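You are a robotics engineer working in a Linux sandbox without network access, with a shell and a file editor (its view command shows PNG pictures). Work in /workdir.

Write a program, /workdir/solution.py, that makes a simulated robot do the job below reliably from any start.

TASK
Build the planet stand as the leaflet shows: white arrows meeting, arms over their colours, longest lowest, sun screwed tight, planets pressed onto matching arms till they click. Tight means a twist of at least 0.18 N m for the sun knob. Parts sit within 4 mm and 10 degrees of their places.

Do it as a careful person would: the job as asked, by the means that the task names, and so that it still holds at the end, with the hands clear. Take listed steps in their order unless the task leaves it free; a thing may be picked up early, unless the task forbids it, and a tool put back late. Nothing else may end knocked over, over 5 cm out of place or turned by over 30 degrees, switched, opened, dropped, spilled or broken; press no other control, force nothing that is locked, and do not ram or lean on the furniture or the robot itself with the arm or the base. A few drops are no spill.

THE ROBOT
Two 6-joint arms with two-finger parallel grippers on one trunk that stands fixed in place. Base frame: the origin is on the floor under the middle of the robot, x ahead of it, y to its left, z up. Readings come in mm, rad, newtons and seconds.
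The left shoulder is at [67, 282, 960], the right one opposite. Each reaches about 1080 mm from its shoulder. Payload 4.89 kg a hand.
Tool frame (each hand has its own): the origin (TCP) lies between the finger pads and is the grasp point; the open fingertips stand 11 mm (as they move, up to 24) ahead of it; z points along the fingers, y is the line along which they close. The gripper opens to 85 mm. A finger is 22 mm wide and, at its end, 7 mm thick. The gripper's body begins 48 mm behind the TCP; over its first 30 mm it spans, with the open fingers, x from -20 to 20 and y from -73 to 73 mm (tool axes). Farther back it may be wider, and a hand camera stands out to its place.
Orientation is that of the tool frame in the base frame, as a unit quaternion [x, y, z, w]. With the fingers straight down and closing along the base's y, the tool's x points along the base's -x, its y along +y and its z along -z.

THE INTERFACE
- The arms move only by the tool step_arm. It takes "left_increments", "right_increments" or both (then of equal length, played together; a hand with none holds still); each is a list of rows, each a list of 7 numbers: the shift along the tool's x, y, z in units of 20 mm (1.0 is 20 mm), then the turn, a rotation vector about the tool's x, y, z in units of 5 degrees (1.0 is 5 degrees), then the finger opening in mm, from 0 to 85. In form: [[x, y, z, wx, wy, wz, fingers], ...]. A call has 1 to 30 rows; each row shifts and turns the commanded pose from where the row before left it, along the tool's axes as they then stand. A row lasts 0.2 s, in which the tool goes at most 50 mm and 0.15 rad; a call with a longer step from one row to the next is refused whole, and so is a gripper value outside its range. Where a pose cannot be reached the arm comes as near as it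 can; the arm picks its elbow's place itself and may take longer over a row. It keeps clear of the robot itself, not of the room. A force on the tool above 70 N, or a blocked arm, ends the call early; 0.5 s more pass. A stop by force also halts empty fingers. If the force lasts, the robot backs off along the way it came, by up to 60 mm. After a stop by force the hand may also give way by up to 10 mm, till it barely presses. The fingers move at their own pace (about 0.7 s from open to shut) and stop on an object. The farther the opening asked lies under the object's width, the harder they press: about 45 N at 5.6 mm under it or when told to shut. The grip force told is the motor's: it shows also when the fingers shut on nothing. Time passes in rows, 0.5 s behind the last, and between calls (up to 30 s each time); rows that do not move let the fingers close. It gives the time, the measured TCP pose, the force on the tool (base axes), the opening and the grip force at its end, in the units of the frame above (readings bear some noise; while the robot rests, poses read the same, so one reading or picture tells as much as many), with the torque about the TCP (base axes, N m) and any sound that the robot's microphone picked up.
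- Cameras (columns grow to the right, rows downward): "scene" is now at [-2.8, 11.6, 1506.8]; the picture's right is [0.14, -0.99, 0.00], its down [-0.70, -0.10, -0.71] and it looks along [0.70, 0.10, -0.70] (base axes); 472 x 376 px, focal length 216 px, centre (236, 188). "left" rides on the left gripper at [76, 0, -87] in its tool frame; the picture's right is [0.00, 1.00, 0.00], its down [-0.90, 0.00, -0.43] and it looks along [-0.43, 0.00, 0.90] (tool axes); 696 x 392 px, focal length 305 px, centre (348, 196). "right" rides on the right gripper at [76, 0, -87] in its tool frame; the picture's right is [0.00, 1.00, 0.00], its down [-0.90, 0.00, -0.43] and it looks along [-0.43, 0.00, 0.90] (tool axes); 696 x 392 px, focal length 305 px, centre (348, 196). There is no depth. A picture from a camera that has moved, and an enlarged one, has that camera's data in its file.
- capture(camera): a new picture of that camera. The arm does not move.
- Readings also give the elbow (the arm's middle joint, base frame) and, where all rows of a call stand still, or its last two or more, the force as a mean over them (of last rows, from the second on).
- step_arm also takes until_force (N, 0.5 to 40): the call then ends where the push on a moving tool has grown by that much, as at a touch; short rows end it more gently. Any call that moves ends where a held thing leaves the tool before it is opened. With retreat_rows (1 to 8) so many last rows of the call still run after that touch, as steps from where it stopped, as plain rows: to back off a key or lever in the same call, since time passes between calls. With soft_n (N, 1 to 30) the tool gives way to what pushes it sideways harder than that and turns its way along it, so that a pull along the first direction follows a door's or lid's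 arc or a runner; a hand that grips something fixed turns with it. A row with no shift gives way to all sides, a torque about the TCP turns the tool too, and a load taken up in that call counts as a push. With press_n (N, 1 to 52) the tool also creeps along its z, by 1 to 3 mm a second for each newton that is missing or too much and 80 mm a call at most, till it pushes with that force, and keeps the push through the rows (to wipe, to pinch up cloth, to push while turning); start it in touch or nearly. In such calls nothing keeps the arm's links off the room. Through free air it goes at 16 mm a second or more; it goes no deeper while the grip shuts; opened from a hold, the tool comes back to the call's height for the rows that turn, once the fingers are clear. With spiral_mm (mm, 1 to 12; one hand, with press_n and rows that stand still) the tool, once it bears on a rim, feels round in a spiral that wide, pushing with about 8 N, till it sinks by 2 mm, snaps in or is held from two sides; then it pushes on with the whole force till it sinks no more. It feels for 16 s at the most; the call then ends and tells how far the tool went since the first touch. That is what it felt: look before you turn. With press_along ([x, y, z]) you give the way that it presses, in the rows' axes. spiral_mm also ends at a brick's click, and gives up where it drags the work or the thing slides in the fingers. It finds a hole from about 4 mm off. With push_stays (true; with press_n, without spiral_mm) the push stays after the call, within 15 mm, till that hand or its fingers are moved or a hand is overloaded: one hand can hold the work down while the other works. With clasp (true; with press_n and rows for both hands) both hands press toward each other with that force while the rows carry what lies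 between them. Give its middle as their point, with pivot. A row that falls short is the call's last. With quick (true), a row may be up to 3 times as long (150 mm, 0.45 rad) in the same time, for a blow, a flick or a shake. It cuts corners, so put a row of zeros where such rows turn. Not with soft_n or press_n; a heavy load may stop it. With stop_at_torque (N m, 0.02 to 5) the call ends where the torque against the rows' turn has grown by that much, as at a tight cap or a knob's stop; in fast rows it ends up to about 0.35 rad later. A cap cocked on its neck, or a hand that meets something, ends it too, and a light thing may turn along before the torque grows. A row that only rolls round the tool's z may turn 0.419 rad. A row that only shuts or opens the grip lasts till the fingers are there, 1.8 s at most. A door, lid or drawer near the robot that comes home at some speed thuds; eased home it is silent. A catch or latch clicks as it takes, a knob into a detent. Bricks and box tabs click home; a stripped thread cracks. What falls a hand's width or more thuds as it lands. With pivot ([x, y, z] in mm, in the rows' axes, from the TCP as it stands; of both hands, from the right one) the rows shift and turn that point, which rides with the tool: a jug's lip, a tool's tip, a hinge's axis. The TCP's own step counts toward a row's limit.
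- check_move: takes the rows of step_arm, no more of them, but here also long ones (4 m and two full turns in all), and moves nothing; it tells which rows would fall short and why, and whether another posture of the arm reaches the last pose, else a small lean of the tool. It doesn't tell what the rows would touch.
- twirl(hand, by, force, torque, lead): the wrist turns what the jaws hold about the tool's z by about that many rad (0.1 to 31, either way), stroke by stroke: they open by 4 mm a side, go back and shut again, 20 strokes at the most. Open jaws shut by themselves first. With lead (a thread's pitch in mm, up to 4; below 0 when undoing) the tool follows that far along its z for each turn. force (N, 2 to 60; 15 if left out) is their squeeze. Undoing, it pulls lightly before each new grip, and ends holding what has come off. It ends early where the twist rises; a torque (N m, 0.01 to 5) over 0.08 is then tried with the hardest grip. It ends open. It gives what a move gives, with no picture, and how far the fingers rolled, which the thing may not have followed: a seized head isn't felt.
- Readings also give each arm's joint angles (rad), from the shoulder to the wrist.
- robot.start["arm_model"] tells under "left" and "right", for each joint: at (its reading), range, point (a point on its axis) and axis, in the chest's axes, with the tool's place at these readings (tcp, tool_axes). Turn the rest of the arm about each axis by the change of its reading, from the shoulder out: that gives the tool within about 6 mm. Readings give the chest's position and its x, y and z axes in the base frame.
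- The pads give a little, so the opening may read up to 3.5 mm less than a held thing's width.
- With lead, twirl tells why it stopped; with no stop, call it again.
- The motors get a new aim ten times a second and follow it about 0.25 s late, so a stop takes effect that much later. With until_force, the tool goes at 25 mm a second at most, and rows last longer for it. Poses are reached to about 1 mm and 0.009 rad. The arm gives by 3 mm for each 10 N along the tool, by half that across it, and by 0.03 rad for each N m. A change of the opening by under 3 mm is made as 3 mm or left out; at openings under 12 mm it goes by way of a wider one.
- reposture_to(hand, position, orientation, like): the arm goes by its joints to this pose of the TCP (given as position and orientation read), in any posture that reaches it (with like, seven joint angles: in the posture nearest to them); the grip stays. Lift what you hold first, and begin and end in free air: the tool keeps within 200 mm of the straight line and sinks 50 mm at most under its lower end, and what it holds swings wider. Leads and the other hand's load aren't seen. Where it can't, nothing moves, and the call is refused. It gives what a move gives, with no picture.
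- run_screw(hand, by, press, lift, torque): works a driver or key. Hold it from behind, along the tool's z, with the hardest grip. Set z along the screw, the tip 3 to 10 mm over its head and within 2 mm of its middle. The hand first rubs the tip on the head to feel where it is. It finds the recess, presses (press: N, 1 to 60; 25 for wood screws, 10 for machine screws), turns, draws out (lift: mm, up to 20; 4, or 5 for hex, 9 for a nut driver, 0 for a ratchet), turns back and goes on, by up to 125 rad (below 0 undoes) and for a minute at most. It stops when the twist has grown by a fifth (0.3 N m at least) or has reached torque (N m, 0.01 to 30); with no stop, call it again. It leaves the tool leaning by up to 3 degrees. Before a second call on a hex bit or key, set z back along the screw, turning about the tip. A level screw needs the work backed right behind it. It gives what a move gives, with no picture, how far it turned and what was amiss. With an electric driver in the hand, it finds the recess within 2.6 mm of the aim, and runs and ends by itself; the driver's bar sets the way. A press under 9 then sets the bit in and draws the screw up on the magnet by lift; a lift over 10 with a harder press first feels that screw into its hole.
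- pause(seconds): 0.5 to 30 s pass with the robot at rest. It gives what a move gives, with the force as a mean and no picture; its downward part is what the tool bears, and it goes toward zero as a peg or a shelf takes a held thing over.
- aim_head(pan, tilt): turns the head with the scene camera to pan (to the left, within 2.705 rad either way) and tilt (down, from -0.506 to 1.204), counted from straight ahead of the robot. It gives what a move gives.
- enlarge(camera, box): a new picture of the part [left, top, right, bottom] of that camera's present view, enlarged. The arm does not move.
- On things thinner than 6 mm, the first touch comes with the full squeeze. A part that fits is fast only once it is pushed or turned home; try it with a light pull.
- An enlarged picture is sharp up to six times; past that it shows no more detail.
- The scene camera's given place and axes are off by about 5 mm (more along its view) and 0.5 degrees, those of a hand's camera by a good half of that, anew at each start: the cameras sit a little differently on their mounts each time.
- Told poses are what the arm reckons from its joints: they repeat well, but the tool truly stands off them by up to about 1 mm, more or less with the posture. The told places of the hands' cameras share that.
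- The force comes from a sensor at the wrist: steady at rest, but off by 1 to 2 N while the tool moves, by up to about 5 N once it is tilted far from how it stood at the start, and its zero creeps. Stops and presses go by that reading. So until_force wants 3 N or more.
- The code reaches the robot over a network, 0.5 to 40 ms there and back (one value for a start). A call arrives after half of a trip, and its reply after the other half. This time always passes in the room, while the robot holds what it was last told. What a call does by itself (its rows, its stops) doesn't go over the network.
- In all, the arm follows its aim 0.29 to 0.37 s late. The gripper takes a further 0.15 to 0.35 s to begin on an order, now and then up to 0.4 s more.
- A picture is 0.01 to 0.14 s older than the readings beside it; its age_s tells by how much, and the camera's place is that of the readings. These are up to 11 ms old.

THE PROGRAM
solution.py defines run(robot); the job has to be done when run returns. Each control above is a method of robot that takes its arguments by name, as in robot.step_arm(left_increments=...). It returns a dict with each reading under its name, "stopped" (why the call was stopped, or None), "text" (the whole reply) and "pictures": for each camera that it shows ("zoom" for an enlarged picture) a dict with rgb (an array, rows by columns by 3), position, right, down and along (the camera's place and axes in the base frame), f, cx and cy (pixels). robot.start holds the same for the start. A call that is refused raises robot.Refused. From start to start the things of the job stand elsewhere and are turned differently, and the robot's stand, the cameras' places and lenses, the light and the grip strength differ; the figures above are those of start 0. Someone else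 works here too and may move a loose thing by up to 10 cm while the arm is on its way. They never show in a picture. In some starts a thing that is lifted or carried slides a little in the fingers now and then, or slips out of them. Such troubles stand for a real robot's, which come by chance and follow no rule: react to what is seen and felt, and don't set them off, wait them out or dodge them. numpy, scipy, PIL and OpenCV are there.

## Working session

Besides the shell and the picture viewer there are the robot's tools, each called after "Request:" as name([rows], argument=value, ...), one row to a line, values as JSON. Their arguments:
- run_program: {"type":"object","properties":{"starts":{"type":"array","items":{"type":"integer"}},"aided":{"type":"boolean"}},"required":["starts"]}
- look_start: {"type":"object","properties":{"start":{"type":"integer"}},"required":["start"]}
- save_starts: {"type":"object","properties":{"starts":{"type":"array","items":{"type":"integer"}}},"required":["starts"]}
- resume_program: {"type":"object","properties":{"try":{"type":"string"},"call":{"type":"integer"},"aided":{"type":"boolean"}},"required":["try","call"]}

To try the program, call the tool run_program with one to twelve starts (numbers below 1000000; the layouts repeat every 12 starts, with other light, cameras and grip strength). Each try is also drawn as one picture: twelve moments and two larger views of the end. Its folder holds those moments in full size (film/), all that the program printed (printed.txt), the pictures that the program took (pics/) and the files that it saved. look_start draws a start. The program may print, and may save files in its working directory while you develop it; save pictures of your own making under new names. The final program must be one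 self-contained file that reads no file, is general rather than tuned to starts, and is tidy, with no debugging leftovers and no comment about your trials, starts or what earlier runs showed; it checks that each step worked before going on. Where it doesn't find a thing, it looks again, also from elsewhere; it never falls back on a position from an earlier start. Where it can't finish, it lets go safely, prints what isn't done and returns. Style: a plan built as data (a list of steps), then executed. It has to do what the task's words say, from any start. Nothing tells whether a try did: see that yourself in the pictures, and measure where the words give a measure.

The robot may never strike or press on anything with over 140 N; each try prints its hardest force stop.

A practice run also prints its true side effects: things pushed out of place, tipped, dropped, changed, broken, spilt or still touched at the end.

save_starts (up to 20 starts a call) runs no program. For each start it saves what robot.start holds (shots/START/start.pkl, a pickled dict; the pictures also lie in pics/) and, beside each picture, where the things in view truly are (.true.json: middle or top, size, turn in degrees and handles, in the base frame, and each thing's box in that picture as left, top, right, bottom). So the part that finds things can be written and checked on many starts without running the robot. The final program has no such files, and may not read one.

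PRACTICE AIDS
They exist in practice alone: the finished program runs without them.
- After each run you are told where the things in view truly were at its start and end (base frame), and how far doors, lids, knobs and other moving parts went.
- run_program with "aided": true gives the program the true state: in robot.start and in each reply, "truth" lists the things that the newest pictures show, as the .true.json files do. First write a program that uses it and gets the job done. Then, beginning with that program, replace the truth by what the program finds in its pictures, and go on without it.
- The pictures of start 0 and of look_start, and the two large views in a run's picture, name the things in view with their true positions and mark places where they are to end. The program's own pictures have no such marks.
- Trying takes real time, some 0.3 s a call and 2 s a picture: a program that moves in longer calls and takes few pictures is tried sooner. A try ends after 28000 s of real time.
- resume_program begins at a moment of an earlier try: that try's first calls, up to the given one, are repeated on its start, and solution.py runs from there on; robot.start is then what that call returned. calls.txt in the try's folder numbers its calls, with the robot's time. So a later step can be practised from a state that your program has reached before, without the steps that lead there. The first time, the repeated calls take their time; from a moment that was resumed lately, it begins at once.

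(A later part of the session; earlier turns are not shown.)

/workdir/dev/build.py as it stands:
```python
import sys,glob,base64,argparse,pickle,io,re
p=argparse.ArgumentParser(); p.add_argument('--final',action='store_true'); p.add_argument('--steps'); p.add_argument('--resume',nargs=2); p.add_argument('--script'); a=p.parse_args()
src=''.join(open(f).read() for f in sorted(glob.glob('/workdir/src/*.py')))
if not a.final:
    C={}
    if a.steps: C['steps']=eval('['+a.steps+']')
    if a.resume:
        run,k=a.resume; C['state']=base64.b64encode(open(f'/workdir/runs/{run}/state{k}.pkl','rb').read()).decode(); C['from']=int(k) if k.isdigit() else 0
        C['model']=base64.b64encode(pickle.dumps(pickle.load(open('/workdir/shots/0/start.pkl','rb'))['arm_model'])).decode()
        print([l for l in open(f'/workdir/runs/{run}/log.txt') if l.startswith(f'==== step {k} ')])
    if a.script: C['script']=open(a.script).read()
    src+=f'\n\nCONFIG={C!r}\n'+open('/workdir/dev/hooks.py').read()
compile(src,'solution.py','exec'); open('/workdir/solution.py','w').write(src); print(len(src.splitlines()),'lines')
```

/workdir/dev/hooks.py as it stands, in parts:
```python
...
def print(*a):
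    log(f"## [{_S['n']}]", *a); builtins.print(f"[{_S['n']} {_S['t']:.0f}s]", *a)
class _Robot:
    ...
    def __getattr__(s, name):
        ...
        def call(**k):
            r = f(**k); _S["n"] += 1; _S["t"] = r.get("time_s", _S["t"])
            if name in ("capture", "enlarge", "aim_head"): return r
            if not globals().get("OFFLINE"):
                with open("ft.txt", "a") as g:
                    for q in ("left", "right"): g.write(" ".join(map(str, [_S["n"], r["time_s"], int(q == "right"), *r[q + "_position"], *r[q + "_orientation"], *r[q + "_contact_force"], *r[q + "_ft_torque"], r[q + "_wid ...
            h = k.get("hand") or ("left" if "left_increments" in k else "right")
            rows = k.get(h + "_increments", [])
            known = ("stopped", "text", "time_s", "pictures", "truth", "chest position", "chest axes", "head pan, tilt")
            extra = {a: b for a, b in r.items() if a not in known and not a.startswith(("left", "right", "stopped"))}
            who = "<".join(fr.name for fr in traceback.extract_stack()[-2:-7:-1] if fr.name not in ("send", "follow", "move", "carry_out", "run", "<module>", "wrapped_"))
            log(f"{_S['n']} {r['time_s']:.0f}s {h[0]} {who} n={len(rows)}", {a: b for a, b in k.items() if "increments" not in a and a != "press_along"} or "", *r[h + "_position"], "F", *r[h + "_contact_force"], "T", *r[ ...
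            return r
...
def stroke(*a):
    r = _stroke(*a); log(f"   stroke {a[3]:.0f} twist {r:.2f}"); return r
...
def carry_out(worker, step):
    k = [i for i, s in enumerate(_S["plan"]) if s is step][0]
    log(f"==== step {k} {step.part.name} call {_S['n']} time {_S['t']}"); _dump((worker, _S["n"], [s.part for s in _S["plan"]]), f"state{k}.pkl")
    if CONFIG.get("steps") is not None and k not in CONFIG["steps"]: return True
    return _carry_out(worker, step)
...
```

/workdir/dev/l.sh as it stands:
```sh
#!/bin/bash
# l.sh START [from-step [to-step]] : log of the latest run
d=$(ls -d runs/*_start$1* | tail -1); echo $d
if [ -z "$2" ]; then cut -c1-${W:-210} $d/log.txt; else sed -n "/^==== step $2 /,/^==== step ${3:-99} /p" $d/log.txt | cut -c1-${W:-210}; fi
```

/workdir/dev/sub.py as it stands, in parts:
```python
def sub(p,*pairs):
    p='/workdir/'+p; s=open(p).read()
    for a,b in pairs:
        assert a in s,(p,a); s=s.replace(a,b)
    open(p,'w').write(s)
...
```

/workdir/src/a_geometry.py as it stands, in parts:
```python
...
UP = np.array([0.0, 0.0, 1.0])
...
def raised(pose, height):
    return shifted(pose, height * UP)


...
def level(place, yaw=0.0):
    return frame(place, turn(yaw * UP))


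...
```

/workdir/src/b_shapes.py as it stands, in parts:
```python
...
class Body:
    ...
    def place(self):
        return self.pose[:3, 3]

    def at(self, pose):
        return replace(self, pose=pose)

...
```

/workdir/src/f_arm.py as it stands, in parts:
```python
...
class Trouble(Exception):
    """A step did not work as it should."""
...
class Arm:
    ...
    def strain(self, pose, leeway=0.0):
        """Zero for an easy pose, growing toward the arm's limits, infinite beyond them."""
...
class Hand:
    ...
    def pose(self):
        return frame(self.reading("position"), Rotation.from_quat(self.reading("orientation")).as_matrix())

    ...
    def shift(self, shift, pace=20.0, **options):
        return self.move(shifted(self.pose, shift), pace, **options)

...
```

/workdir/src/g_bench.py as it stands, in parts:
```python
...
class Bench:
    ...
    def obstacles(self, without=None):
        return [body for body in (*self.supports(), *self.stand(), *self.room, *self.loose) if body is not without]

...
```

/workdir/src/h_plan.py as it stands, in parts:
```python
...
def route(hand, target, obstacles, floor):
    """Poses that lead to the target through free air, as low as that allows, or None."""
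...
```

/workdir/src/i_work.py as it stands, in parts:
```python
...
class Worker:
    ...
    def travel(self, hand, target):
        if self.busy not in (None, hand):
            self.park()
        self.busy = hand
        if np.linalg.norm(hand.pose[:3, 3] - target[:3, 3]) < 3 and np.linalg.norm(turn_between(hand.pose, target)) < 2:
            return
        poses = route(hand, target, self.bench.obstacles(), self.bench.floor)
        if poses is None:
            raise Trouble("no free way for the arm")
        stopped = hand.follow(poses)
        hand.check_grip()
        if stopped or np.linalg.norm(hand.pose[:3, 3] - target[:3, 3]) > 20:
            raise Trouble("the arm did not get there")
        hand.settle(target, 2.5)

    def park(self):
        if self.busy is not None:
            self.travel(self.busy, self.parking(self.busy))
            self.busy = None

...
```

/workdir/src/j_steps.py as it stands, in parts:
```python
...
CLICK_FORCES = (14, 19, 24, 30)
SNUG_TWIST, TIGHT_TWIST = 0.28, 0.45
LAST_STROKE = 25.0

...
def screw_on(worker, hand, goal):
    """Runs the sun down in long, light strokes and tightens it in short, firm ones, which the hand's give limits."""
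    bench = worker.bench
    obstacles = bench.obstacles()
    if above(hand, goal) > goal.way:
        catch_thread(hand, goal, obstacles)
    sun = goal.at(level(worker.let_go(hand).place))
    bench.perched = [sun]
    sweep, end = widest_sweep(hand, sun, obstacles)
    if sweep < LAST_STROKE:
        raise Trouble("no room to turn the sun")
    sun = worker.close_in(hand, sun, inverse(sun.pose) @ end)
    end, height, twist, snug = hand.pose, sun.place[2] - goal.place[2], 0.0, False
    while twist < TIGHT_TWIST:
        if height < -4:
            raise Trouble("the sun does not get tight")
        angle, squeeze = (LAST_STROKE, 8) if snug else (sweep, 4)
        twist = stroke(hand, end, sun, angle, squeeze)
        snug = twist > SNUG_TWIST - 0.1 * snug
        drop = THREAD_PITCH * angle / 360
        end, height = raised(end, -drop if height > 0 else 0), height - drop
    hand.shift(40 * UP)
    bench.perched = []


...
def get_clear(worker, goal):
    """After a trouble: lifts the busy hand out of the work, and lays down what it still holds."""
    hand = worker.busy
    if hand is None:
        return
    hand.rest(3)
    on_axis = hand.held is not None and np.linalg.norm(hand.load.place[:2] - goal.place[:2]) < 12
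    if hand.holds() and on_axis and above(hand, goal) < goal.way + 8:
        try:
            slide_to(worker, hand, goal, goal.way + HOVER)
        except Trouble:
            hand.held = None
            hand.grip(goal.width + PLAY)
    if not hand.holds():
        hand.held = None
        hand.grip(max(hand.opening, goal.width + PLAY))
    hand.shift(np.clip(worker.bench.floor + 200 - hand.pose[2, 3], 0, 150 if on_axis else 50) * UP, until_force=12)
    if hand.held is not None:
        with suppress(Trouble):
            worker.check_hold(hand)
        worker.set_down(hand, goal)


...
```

View /workdir/v/a.png

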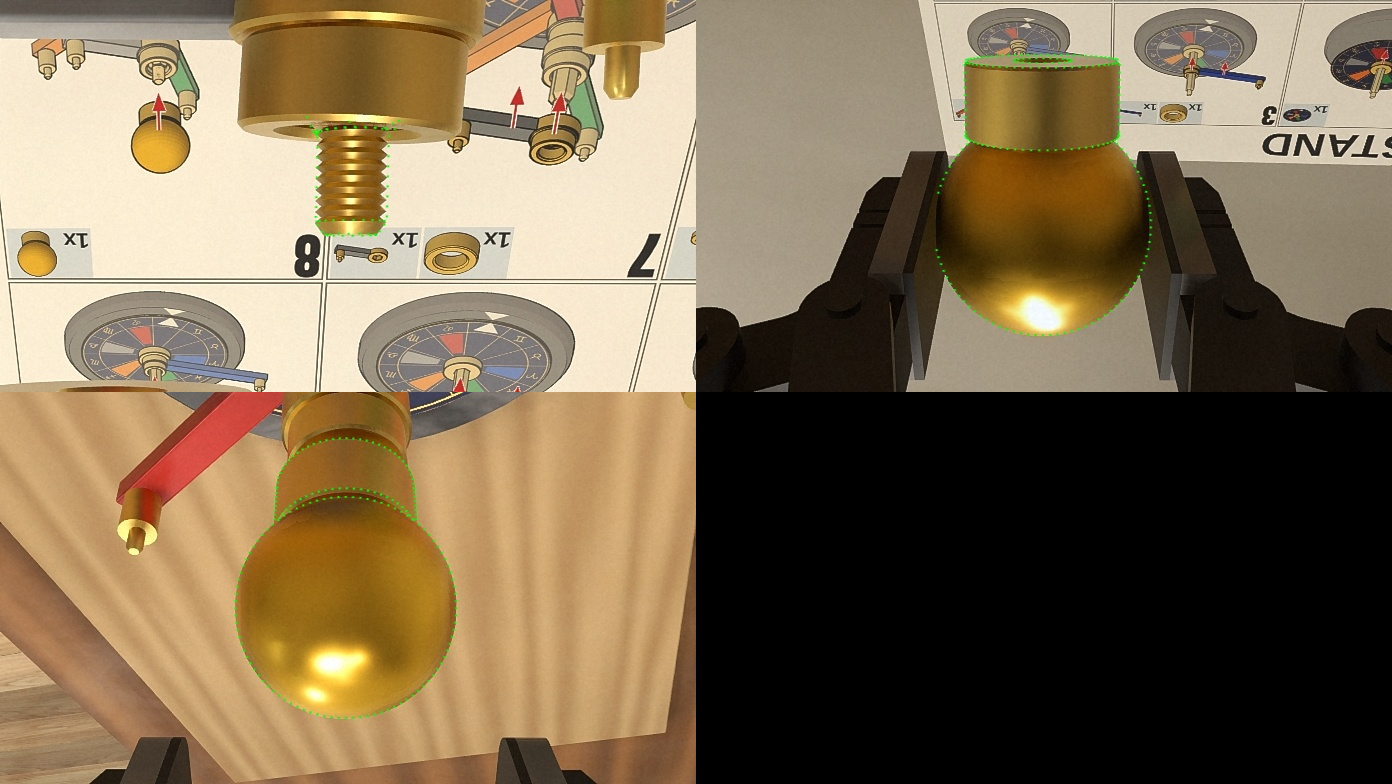

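```bash
cd /workdir && python3 - <<'E'
import sys; sys.path.insert(0,'/workdir/dev')
from sub import *
sub('src/j_steps.py',('SNUG_TWIST, TIGHT_TWIST = 0.28, 0.45\nLAST_STROKE = 25.0','SNUG_TWIST, TIGHT_TWIST = 0.12, 0.45\nLAST_STROKE = 30.0'),
('''        snug = twist > SNUG_TWIST - 0.1 * snug
''','''        snug = twist > SNUG_TWIST * (1 - snug / 2) or height < -1.5
'''),
('if height < -4:','if height < -3:'),
('''    hand.shift(np.clip(worker.bench.floor + 200 - hand.pose[2, 3], 0, 150 if on_axis else 50) * UP, until_force=12)
''','''    hand.shift(np.clip(worker.bench.floor + 230 - hand.pose[2, 3], 0, 160 if on_axis else 50) * UP, until_force=12)
'''))
sub('src/i_work.py',('''        if poses is None:
            raise Trouble("no free way for the arm")''','''        if poses is None and hand.arm.strain(raised(hand.pose, 40), 4) < np.inf:
            hand.shift(40 * UP, until_force=8)
            poses = route(hand, target, self.bench.obstacles(), self.bench.floor)
        if poses is None:
            raise Trouble("no free way for the arm")'''))
sub('dev/hooks.py',('''"w", r[h + "_width"],''','''"w", r[h + "_width"], r[h + "_grasp_force"],'''))
E
cat > /tmp/sF.py <<'E'
hand=worker.hands[0]; worker.busy=hand; hand.reply=robot.start; b=worker.bench; hand.opening=50
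goal=plan[11].part.at(b.base.pose@plan[11].part.pose); sun=goal.at(level((860.1,84,goal.place[2]))); end=hand.pose
for sq in (4,6,8,8,8,8,12,40):
    t=stroke(hand,end,sun,30,sq); print(sq,round(t,2))
    if t>.6: break
hand.shift(40*UP)
b.built.append(goal); worker.wanted.remove(plan[11].part); b.loose=[p for p in b.loose if p.name!='sun']
for step in plan[12:]: carry_out(worker,step)
worker.park()
E
python3 dev/build.py --resume 016_start0 11 --script /tmp/sF.py; sed -n 485,488p runs/025_start0/calls.txt
```

```text
['==== step 11 sun call 314 time 458.5\n']
1946 lines
485 809.5 s step_arm
486 810.8 s step_arm
487 815.8 s step_arm
488 816.6 s step_arm
```

Request:
resume_program(try="025_start0", call=486)

```text
start 0: the program ran to its end; ended at 1337 s after 299 calls; force stops 0; side effects: none; picture: runs/026_start0/film.png
truly, at the start (base frame, mm): zodiac dial middle [861.0, 295.0, 755.0], turned -8.0 degrees; blue planet arm middle [768.0, -117.0, 764.0], turned 91.0 degrees; brass spacer middle [699.0, -225.0, 754.0], turned 130.0 degrees; orange planet arm middle [882.0, -161.0, 764.0], turned -94.0 degrees; brass spacer middle [993.0, -338.0, 745.0], turned 138.0 degrees; red planet arm middle [661.0, 45.0, 764.0], turned 169.0 degrees; brass spacer middle [926.0, -294.0, 754.0], turned 18.0 degrees; green planet arm middle [690.0, 205.0, 764.0], turned 96.0 degrees; brass spacer middle [698.0, -90.0, 754.0], turned 161.0 degrees; grey planet arm middle [938.0, -114.0, 764.0], turned -75.0 degrees; brass spacer middle [773.0, -249.0, 754.0], turned 114.0 degrees; blue planet middle [681.0, 424.0, 765.0], turned -90.0 degrees; orange planet middle [893.0, 531.0, 757.0], turned 67.0 degrees; green planet middle [862.0, 493.0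, 762.0], turned 3.0 degrees; grey planet middle [893.0, 423.0, 760.0], turned -149.0 degrees; sun knob middle [686.0, 335.0, 768.0], turned 95.0 degrees
truly, at the end (base frame, mm): zodiac dial middle [860.0, 84.0, 779.0], turned -90.0 degrees; blue planet arm middle [861.0, 141.0, 801.0], turned 90.0 degrees; orange planet arm middle [902.0, 59.0, 820.0], turned -31.0 degrees; red planet arm middle [825.0, 64.0, 840.0], turned -151.0 degrees; brass spacer middle [861.0, 84.0, 840.0], turned 62.0 degrees; green planet arm middle [889.0, 99.0, 860.0], turned 29.0 degrees; brass spacer middle [860.0, 83.0, 801.0], turned 26.0 degrees; grey planet arm middle [860.0, 60.0, 880.0], turned -91.0 degrees; blue planet middle [861.0, 205.0, 828.0], turned 154.0 degrees; red planet middle [784.0, 41.0, 864.0], turned 156.0 degrees; green planet middle [923.0, 119.0, 885.0], turned -59.0 degrees; sun knob middle [860.0, 84.0, 910.0], turned 24.0 degrees
[323 822s] 4 0.21
[331 832s] 6 0.27
[340 843s] 8 0.45
[346 852s] 8 0.42
[355 863s] 8 0.43
[361 871s] 8 0.44
[370 882s] 12 0.44
[379 893s] 40 0.45
[382 905s] grey planet: the arm did not get there
[515 1141s] orange planet: no free way for the arm
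[544 1204s] orange planet: no free way for the arm
```

```bash
cd /workdir; W=150 dev/l.sh 0 | grep -E "====|##|grasp|line_up .* q=|heard|Error|spiral|spotted" | cut -c1-160;  W=150 dev/l.sh 0 | grep "twist<stroke" | head -12 | cut -c1-130
```

```text
## [323] 4 0.21
## [331] 6 0.27
## [340] 8 0.45
## [346] 8 0.42
## [355] 8 0.43
## [361] 8 0.44
## [370] 12 0.44
## [379] 40 0.45
==== step 12 grey planet call 380 time 894.0
## [382] grey planet: the arm did not get there
   spotted 5 of 5 missing []
   grasp grey planet 2.55 left (80, 180) 1.4s
   fit10 line_up grey arm q=0.72 at [859.47  83.53 871.53] d [-0.56  0.49  1.5 ] rot [-0.01  0.   -0.73] tilt 0.0 yaw -90.9
425 967s l rest<press<lower_knob<press_on n=3 {'press_n': 11.0, 'spiral_mm': 4} 842.5 23.4 908.8 F 0.6 -5.3 7.0 T -0.08 0.81 0.9 w 23.7 42.6 stopped i
==== step 13 green planet call 429 time 971.4
   grasp green planet 4.96 left (60, 180) 1.3s
   fit20 line_up green arm q=0.62 at [859.94  83.87 851.3 ] d [-0.09  0.84  1.27] rot [ 0.1  -0.18 -1.32] tilt 0.2 yaw 28.5
453 1007s l rest<press<press_on n=6 {'press_n': 18.4} 920.5 130.9 897.9 F 1.6 -1.3 17.4 T 0.74 0.1 0.25 w 26.5 43.3  {'heard': 'snap'}
==== step 14 red planet call 457 time 1012.2
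   grasp red planet 1.37 left (70, 180) 3.1s
   fit28 line_up red arm q=0.62 at [860.3   83.58 831.56] d [0.28 0.54 1.53] rot [-0.    0.   -0.52] tilt 0.0 yaw -150.7
480 1051s l rest<press<press_on n=6 {'press_n': 25.3} 769.3 44.8 871.8 F 3.5 -5.9 24.5 T 0.45 0.75 0.93 w 25.3 42.1  {'heard': 'snap'}
==== step 15 orange planet call 484 time 1055.8
   grasp orange planet inf None None 4.0s
   grasp orange planet 3.45 left (90, -30) 1.2s
   grasp orange planet 3.88 right (50, 180) 4.6s
## [515] orange planet: no free way for the arm
   grasp orange planet 4.03 right (60, 180) 2.8s
## [544] orange planet: no free way for the arm
   grasp orange planet 3.79 right (50, 180) 3.1s
   fit56 line_up orange arm q=0.68 at [860.73  82.66 811.1 ] d [ 0.7  -0.42  0.99] rot [-0.2  -0.35 -0.01] tilt 0.4 yaw -30.2
581 1278s r rest<press<press_on n=6 {'press_n': 18.5} 947.9 22.3 860.5 F 1.6 2.2 16.5 T 0.21 0.46 0.39 w 32.9 43.2  {'heard': 'snap'}
==== step 16 blue planet call 585 time 1283.8
   grasp blue planet 1.42 left (60, 180) 1.7s
   fit62 line_up blue arm q=0.68 at [859.73  83.2  791.34] d [-0.31  0.12  1.22] rot [ 0.43  0.   -0.53] tilt 0.4 yaw 89.3
608 1328s l rest<press<press_on n=6 {'press_n': 24.5} 848.2 209.4 836.8 F 0.0 -5.4 24.2 T 0.4 0.59 0.77 w 30.4 43.3  {'heard': 'snap'}
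321 819s l rest<feel<twist<stroke n=3  861.5 88.7 924.9 F 3.9 1.5 4.0 T 0.18 0.02 0.25 w 39.1 17.7  
323 822s l rest<feel<twist<stroke n=3  861.5 88.7 924.9 F 0.0 0.0 1.9 T 0.16 0.01 0.02 w 49.9 0.2  
329 830s l rest<feel<twist<stroke n=3  861.8 89.6 925.0 F 0.1 0.4 1.7 T 0.16 0.13 0.3 w 39.1 25.2  
331 832s l rest<feel<twist<stroke n=3  861.8 89.5 925.0 F -0.4 -0.1 1.8 T 0.16 -0.02 0.03 w 49.7 0.0  
338 840s l rest<feel<twist<stroke n=3  861.9 88.8 925.0 F -1.6 -0.3 1.4 T 0.16 0.07 0.47 w 39.1 43.9  
340 843s l rest<feel<twist<stroke n=3  861.9 88.8 925.0 F 0.0 -0.2 1.7 T 0.15 0.01 0.03 w 50.4 0.0  
344 849s l rest<feel<twist<stroke n=3  862.0 88.8 925.5 F -2.7 0.0 1.8 T 0.11 0.01 0.47 w 39.1 43.9  
346 852s l rest<feel<twist<stroke n=3  862.0 88.8 925.5 F -0.6 0.4 1.5 T 0.05 -0.04 0.06 w 50.4 0.1  
353 860s l rest<feel<twist<stroke n=3  861.7 88.8 925.5 F -0.8 0.3 2.1 T 0.11 0.16 0.5 w 39.1 44.0  
355 863s l rest<feel<twist<stroke n=3  861.8 88.8 925.4 F -0.6 0.6 1.6 T 0.03 -0.07 0.07 w 50.4 0.0  
359 869s l rest<feel<twist<stroke n=3  862.1 88.9 925.2 F -2.7 0.7 1.7 T 0.07 0.0 0.52 w 39.1 43.4  
361 871s l rest<feel<twist<stroke n=3  862.2 88.8 924.7 F -0.6 0.5 1.7 T 0.05 -0.05 0.09 w 50.4 0.0  
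```

```bash
cd /workdir && W=250 dev/l.sh 0 12 13 | cut -c1-230 | grep -v "settle" | head -48
```

```text
runs/026_start0
==== step 12 grey planet call 380 time 894.0
381 899s l travel<park<travel n=20  399.9 408.8 1090.4 F 0.5 0.1 -0.3 T -0.03 0.09 0.0 w 50.4 0.1  
382 905s r travel<go_and_look<locate n=25  758.5 44.4 1192.3 F 0.2 0.4 0.6 T -0.08 0.07 0.03 w 34.7 0.1  
## [382] grey planet: the arm did not get there
383 906s r rest<get_clear n=3  758.5 44.3 1192.0 F 0.1 0.3 0.5 T -0.07 0.04 0.05 w 34.7 0.1  
384 907s r shift<get_clear n=1 {'until_force': 12} 758.5 44.3 1192.0 F 0.3 0.5 0.8 T -0.09 0.1 0.03 w 34.7 0.0  
385 912s r travel<park<travel n=20  397.7 -408.7 1089.0 F -0.1 -0.9 0.2 T 0.13 0.02 -0.01 w 34.7 0.0  
387 917s l travel<go_and_look<measure_base n=18  827.0 100.2 978.5 F 0.0 0.3 0.2 T -0.07 0.01 0.01 w 50.4 0.0  
389 919s l rest<grip<go_and_look<measure_base n=1  829.8 102.0 981.3 F 0.4 0.0 0.1 T -0.01 0.07 -0.03 w 85.1 0.1  
   fit1 spot_base marble q=0.82 at [860.44  82.62 771.38] d [ 0.01  1.94 -1.88] rot [-0.  0.  0.] tilt 0.0 yaw 0.0
   fit2 measure_base base q=0.81 at [860.03  83.04 772.03] d [-0.41  0.42  0.65] rot [-0.   -0.   -0.18] tilt 0.0 yaw 89.8
393 925s l travel<park<travel n=18  398.1 407.4 1089.2 F 0.6 -0.3 0.6 T 0.02 0.09 -0.01 w 85.1 0.1  
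395 928s r travel<go_and_look<locate n=10  520.3 -394.4 846.2 F 0.0 -0.9 0.8 T 0.13 0.0 0.0 w 34.7 0.0  
396 930s r rest<grip<go_and_look<locate n=1  520.1 -394.5 846.1 F 0.3 -1.1 0.9 T 0.16 0.05 0.0 w 85.1 0.0  
   fit3 look_round tray q=0.69 at [818.73  84.86 749.26] d [-1.09 -1.26 -0.  ] rot [ 0.   -0.   -0.08] tilt 0.0 yaw 90.1
398 933s r travel<park<survey n=10  400.4 -409.8 1089.2 F 0.6 -0.7 0.3 T 0.11 0.1 -0.02 w 85.1 0.1  
   spotted 5 of 5 missing []
405 939s l travel<go_and_look<locate n=19  893.2 427.8 854.9 F 0.2 0.0 0.4 T -0.02 0.04 -0.01 w 85.1 0.1  
   fit4 look_round tray q=0.86 at [818.64  83.35 749.26] d [-0.09 -1.52 -0.  ] rot [-0.    0.   -0.21] tilt 0.0 yaw 89.9
   fit5 locate grey planet q=0.82 at [896.55 423.06 761.05] d [-0.93  0.7  -0.21] rot [-39.02  68.81  -0.52] tilt 79.1 yaw -42.5
   grasp grey planet 2.55 left (80, 180) 1.4s
408 944s l travel<close_in<take_hold n=7  896.8 423.0 817.3 F 0.1 0.6 0.5 T -0.08 0.01 0.0 w 34.0 0.1  
   fit6 close_in grey planet q=0.80 at [896.34 423.07 761.07] d [-0.21  0.01  0.03] rot [-1.52  2.27  1.2 ] tilt 81.8 yaw -45.7
411 946s l close_in<take_hold n=4 {'until_force': 5} 896.0 423.0 778.3 F 0.1 0.2 0.5 T -0.05 0.03 0.01 w 34.0 0.0  
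412 948s l rest<grip<take_hold<fetch n=1  896.0 423.2 778.2 F -0.1 0.3 0.4 T -0.05 0.02 0.01 w 23.7 42.7  
413 950s l shift<fetch n=5  895.8 423.2 818.4 F 0.2 0.0 -0.5 T 0.0 0.03 -0.01 w 23.7 42.7  
   fit7 check_hold grey planet q=0.61 at [896.82 423.21 800.35] d [ 0.88 -0.23 -0.93] rot [ 0.64 -1.2   0.35] tilt 80.5 yaw -43.2
   fit8 check_hold grey planet q=0.79 at [897.87 423.82 799.07] d [ 1.93  0.38 -2.21] rot [ 1.49 -2.57  0.18] tilt 78.9 yaw -40.9
   fit9 check_hold grey planet q=0.77 at [897.99 423.88 798.9 ] d [ 2.06  0.45 -2.37] rot [ 1.57 -2.73  0.16] tilt 78.7 yaw -40.6
415 956s l travel<line_up n=22  811.8 40.6 945.3 F 0.5 -5.4 4.8 T -0.06 0.7 0.82 w 23.7 42.3  
417 958s l travel<line_up n=4  841.7 22.6 929.4 F 0.6 -6.1 5.0 T -0.05 0.74 0.91 w 23.7 42.3  
   fit10 line_up grey arm q=0.72 at [859.47  83.53 871.53] d [-0.56  0.49  1.5 ] rot [-0.01  0.   -0.73] tilt 0.0 yaw -90.9
   fit11 check_hold grey planet q=0.75 at [860.58  27.57 928.27] d [0.33 0.04 0.3 ] rot [-0.05 -0.51 -0.  ] tilt 0.6 yaw -15.2
   fit12 check_hold grey planet q=0.75 at [860.66  27.59 928.31] d [0.41 0.06 0.34] rot [-0.06 -0.58 -0.  ] tilt 0.7 yaw -15.3
   fit13 check_hold grey planet q=0.73 at [860.68  27.59 928.32] d [0.43 0.07 0.36] rot [-0.08 -0.61 -0.  ] tilt 0.7 yaw -15.3
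423 963s l rest<feel<lower_knob<press_on n=3  840.8 21.9 919.9 F -0.1 -5.8 5.0 T -0.04 0.74 0.88 w 23.7 42.4  
424 964s l shift<lower_knob n=7 {'until_force': 4} 841.5 22.5 915.1 F 0.7 -5.1 5.9 T -0.05 0.77 0.88 w 23.7 42.7 stopped in row 5 (left hand): FORCE 
425 967s l rest<press<lower_knob<press_on n=3 {'press_n': 11.0, 'spiral_mm': 4} 842.5 23.4 908.8 F 0.6 -5.3 7.0 T -0.08 0.81 0.9 w 23.7 42.6 stopped in row 3 (left hand): it sank and bears again, or is held from {'the left tool we
426 968s l rest<feel<ease<press_on n=3  842.5 23.4 908.8 F 1.2 -5.6 6.1 T -0.09 0.78 0.88 w 23.7 41.9  
427 969s l shift<ease n=1  842.5 23.4 908.8 F 1.2 -5.6 6.1 T -0.08 0.78 0.89 w 23.7 42.3  
428 970s l rest<grip<let_go<press_on n=1  842.5 23.4 908.8 F 0.2 -5.8 5.6 T -0.08 0.78 0.9 w 34.5 0.0  
429 971s l shift<let_go n=3  842.7 23.7 949.0 F 0.3 -5.5 4.7 T -0.06 0.64 0.81 w 34.5 0.1  
==== step 13 green planet call 429 time 971.4
```

```bash
cd /workdir && W=170 dev/l.sh 0 15 16 | grep -v "settle\|tray q" | cut -c1-135 | head -60
```

```text
runs/026_start0
==== step 15 orange planet call 484 time 1055.8
485 1061s l travel<go_and_look<locate n=20  879.6 529.3 852.3 F 0.1 -1.0 0.1 T 0.11 0.03 0.0 w 36.1 0.1  
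486 1062s l rest<grip<go_and_look<locate n=1  879.5 529.6 852.1 F 0.5 0.3 0.2 T -0.05 0.07 -0.01 w 85.1 0.0  
   fit31 locate orange planet q=0.99 at [888.98 532.26 756.29] d [ 0.36 -0.74 -0.97] rot [-38.62 -79.4    5.16] tilt 88.3 yaw 64.2
   grasp orange planet inf None None 4.0s
   grasp orange planet 3.45 left (90, -30) 1.2s
489 1071s l travel<close_in<take_hold n=10  890.0 531.6 810.1 F 0.3 0.3 0.0 T -0.08 0.08 -0.01 w 44.4 0.1  
   fit32 close_in orange planet q=0.96 at [889.09 532.7  757.11] d [0.11 0.44 0.82] rot [-0.03 -0.01 -0.74] tilt 88.3 yaw 63.5
492 1074s l close_in<take_hold n=4 {'until_force': 5} 889.2 531.9 770.7 F 0.5 0.1 -0.3 T -0.05 0.07 -0.01 w 44.4 0.0  
493 1076s l rest<grip<take_hold<fetch n=1  889.2 532.0 770.8 F 0.4 0.2 2.5 T -0.05 0.08 0.0 w 33.1 43.3  
494 1078s l shift<fetch n=5  889.1 531.7 809.8 F 0.3 -0.1 -1.4 T 0.03 0.06 -0.02 w 33.1 42.9  
   fit33 check_hold orange planet q=0.85 at [888.7  531.69 795.04] d [-0.01 -0.49 -1.07] rot [-0.08 -0.16 -0.25] tilt 88.5 yaw 63.6
496 1095s l travel<set_down<fetch n=26  691.4 -6.4 813.5 F 0.0 0.8 -0.9 T -0.1 0.01 -0.01 w 33.1 43.2  
498 1098s l set_down<fetch n=8 {'until_force': 4} 688.0 -5.8 779.7 F 0.3 0.1 1.0 T -0.03 0.02 -0.02 w 33.1 43.0 stopped in row 8 (left 
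499 1099s l rest<grip<let_go<set_down n=1  688.0 -5.7 779.7 F 0.1 0.0 0.4 T -0.02 0.02 -0.02 w 44.4 0.1  
500 1100s l shift<let_go n=3  687.8 -5.8 819.7 F 0.0 0.0 -0.2 T -0.01 0.0 -0.02 w 44.4 0.0  
501 1106s l travel<park<travel n=20  399.7 410.1 1089.0 F 0.8 0.2 0.1 T -0.03 0.12 0.01 w 44.4 0.0  
502 1110s r travel<go_and_look<locate n=18  680.4 -12.4 858.2 F 0.7 -1.3 0.8 T 0.19 0.1 0.0 w 85.1 0.1  
   fit35 locate orange planet q=0.82 at [687.5   -5.88 765.31] d [ 1.    0.08 -0.96] rot [ 74.92 -45.58  -1.65] tilt 87.7 yaw -31.0
   grasp orange planet 3.88 right (50, 180) 4.6s
505 1122s r travel<close_in<take_hold n=25  683.8 -13.2 816.1 F 1.9 -0.7 0.9 T -0.01 0.26 0.24 w 43.9 0.1  
   fit36 close_in orange planet q=0.89 at [687.08  -5.5  763.68] d [-0.42  0.38 -1.63] rot [ 0.46 -0.27  0.51] tilt 88.2 yaw -30.8
508 1124s r close_in<take_hold n=4 {'until_force': 5} 682.3 -12.8 774.2 F 2.0 -0.6 0.8 T -0.02 0.25 0.23 w 43.9 0.2  
509 1126s r rest<grip<take_hold<fetch n=1  682.1 -12.9 774.6 F 2.1 -0.6 0.6 T 0.01 0.25 0.24 w 32.4 43.8  
510 1128s r shift<fetch n=5  682.6 -12.8 814.2 F 2.5 -0.5 -0.9 T 0.06 0.28 0.25 w 32.4 43.1  
   fit37 check_hold orange planet q=0.81 at [687.15  -5.74 803.46] d [-0.3  -0.42  0.18] rot [-0.44  0.27 -0.13] tilt 87.7 yaw -30.6
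   fit38 check_hold orange planet q=0.81 at [687.14  -5.74 803.52] d [-0.31 -0.42  0.24] rot [-0.49  0.3  -0.14] tilt 87.6 yaw -30.6
   fit39 check_hold orange planet q=0.85 at [687.13  -5.77 803.5 ] d [-0.32 -0.46  0.22] rot [-0.56  0.34 -0.13] tilt 87.6 yaw -30.6
512 1136s r travel<line_up n=30  827.2 -30.2 959.1 F 2.7 -0.7 -0.5 T 0.03 0.27 0.33 w 32.4 43.9  
513 1138s r travel<line_up n=9  947.4 21.7 921.9 F 3.2 -0.7 -0.1 T 0.01 0.32 0.4 w 32.4 43.5  
515 1141s r shift<travel n=3 {'until_force': 8} 948.0 21.6 961.4 F 3.2 -1.0 -0.4 T 0.06 0.31 0.42 w 32.4 43.4  
## [515] orange planet: no free way for the arm
516 1143s r rest<get_clear n=3  948.0 21.6 961.6 F 3.1 -1.0 -0.6 T 0.09 0.3 0.4 w 32.4 43.7  
517 1144s r shift<get_clear n=1 {'until_force': 12} 947.9 21.5 979.1 F 3.6 -1.1 -0.7 T 0.1 0.33 0.45 w 32.4 43.7  
   fit40 check_hold orange planet q=0.83 at [951.17  30.99 969.73] d [ 0.74  0.45 -0.94] rot [ 0.78 -0.18 -0.  ] tilt 0.8 yaw -165.3
519 1158s r travel<set_down<get_clear n=14  698.8 -244.5 806.8 F 0.5 -1.9 -0.4 T 0.25 0.09 -0.22 w 32.4 43.8  
520 1161s r set_down<get_clear n=8 {'until_force': 4} 698.7 -244.0 774.5 F 0.7 -1.4 2.1 T 0.24 -0.04 -0.19 w 32.4 44.3 stopped in row 8
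521 1162s r rest<grip<let_go<set_down n=1  698.7 -244.0 774.5 F 0.3 -1.5 1.1 T 0.23 -0.03 -0.2 w 43.9 0.1  
522 1163s r shift<let_go n=3  698.1 -244.5 814.2 F 0.4 -2.1 0.3 T 0.29 0.05 -0.25 w 43.9 0.2  
523 1167s r travel<park<travel n=15  399.5 -410.1 1088.5 F 0.7 -1.1 0.3 T 0.16 0.13 -0.01 w 43.9 0.0  
524 1172s l travel<go_and_look<measure_base n=19  829.2 100.7 978.2 F 0.1 -0.2 0.3 T 0.03 0.04 -0.04 w 44.4 0.0  
525 1173s l rest<grip<go_and_look<measure_base n=1  829.4 100.4 977.7 F 0.3 0.1 -0.2 T -0.02 0.06 -0.01 w 85.1 0.1  
   fit41 spot_base marble q=0.82 at [860.74  82.66 771.35] d [ 0.05  0.29 -0.68] rot [-0.  0.  0.] tilt 0.0 yaw 0.0
   fit42 measure_base base q=0.83 at [860.31  82.96 772.09] d [-0.43  0.31  0.73] rot [ 0.   -0.   -0.19] tilt 0.0 yaw 89.8
529 1179s l travel<park<travel n=19  399.6 408.9 1090.5 F 0.2 -0.1 -0.1 T 0.03 0.06 0.01 w 85.1 0.0  
530 1182s r travel<go_and_look<locate n=14  683.1 -252.0 858.2 F 0.6 -1.1 0.4 T 0.16 0.09 -0.01 w 43.9 0.0  
531 1184s r rest<grip<go_and_look<locate n=1  682.9 -252.3 858.0 F 0.4 -1.4 -0.2 T 0.18 0.07 0.0 w 84.9 0.0  
   fit44 locate orange planet q=0.80 at [ 691.56 -246.66  763.82] d [ 0.71 -0.14 -2.44] rot [-36.08  83.34  -8.64] tilt 90.7 yaw -73.4
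   grasp orange planet 4.03 right (60, 180) 2.8s
534 1189s r travel<close_in<take_hold n=5  697.6 -244.8 816.4 F 0.1 -1.4 1.0 T 0.24 -0.03 -0.15 w 43.9 0.1  
   fit45 close_in orange planet q=0.94 at [ 691.08 -246.77  765.11] d [-0.48 -0.12  1.28] rot [ 0.27 -0.83 -0.06] tilt 89.8 yaw -71.9
537 1192s r close_in<take_hold n=4 {'until_force': 5} 697.3 -245.1 776.8 F 0.0 -1.6 1.3 T 0.25 -0.06 -0.16 w 43.9 0.1  
538 1194s r rest<grip<take_hold<fetch n=1  697.4 -245.1 777.0 F -0.2 -1.2 1.1 T 0.2 -0.07 -0.13 w 32.4 43.8  
539 1196s r shift<fetch n=5  697.9 -244.9 817.1 F 0.1 -1.5 -0.4 T 0.22 0.03 -0.18 w 32.4 43.6  
   fit46 check_hold orange planet q=0.79 at [ 691.29 -246.81  804.12] d [-0.31 -0.16 -1.09] rot [-0.13  0.41 -0.19] tilt 90.3 yaw -72.8
   fit47 check_hold orange planet q=0.85 at [ 691.35 -246.83  803.82] d [-0.25 -0.18 -1.38] rot [-0.1   0.31 -0.33] tilt 90.1 yaw -72.8
   fit48 check_hold orange planet q=0.83 at [ 691.51 -246.89  803.37] d [-0.09 -0.24 -1.84] rot [ 0.2  -0.58 -0.68] tilt 89.2 yaw -71.4
541 1201s r travel<line_up n=14  915.2 5.0 894.4 F 3.8 -1.0 -0.3 T 0.03 0.29 0.54 w 32.4 43.4  
544 1204s r shift<travel n=3 {'until_force': 8} 917.8 4.9 936.2 F 3.8 -0.3 -0.9 T 0.05 0.27 0.51 w 32.4 43.4  
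```

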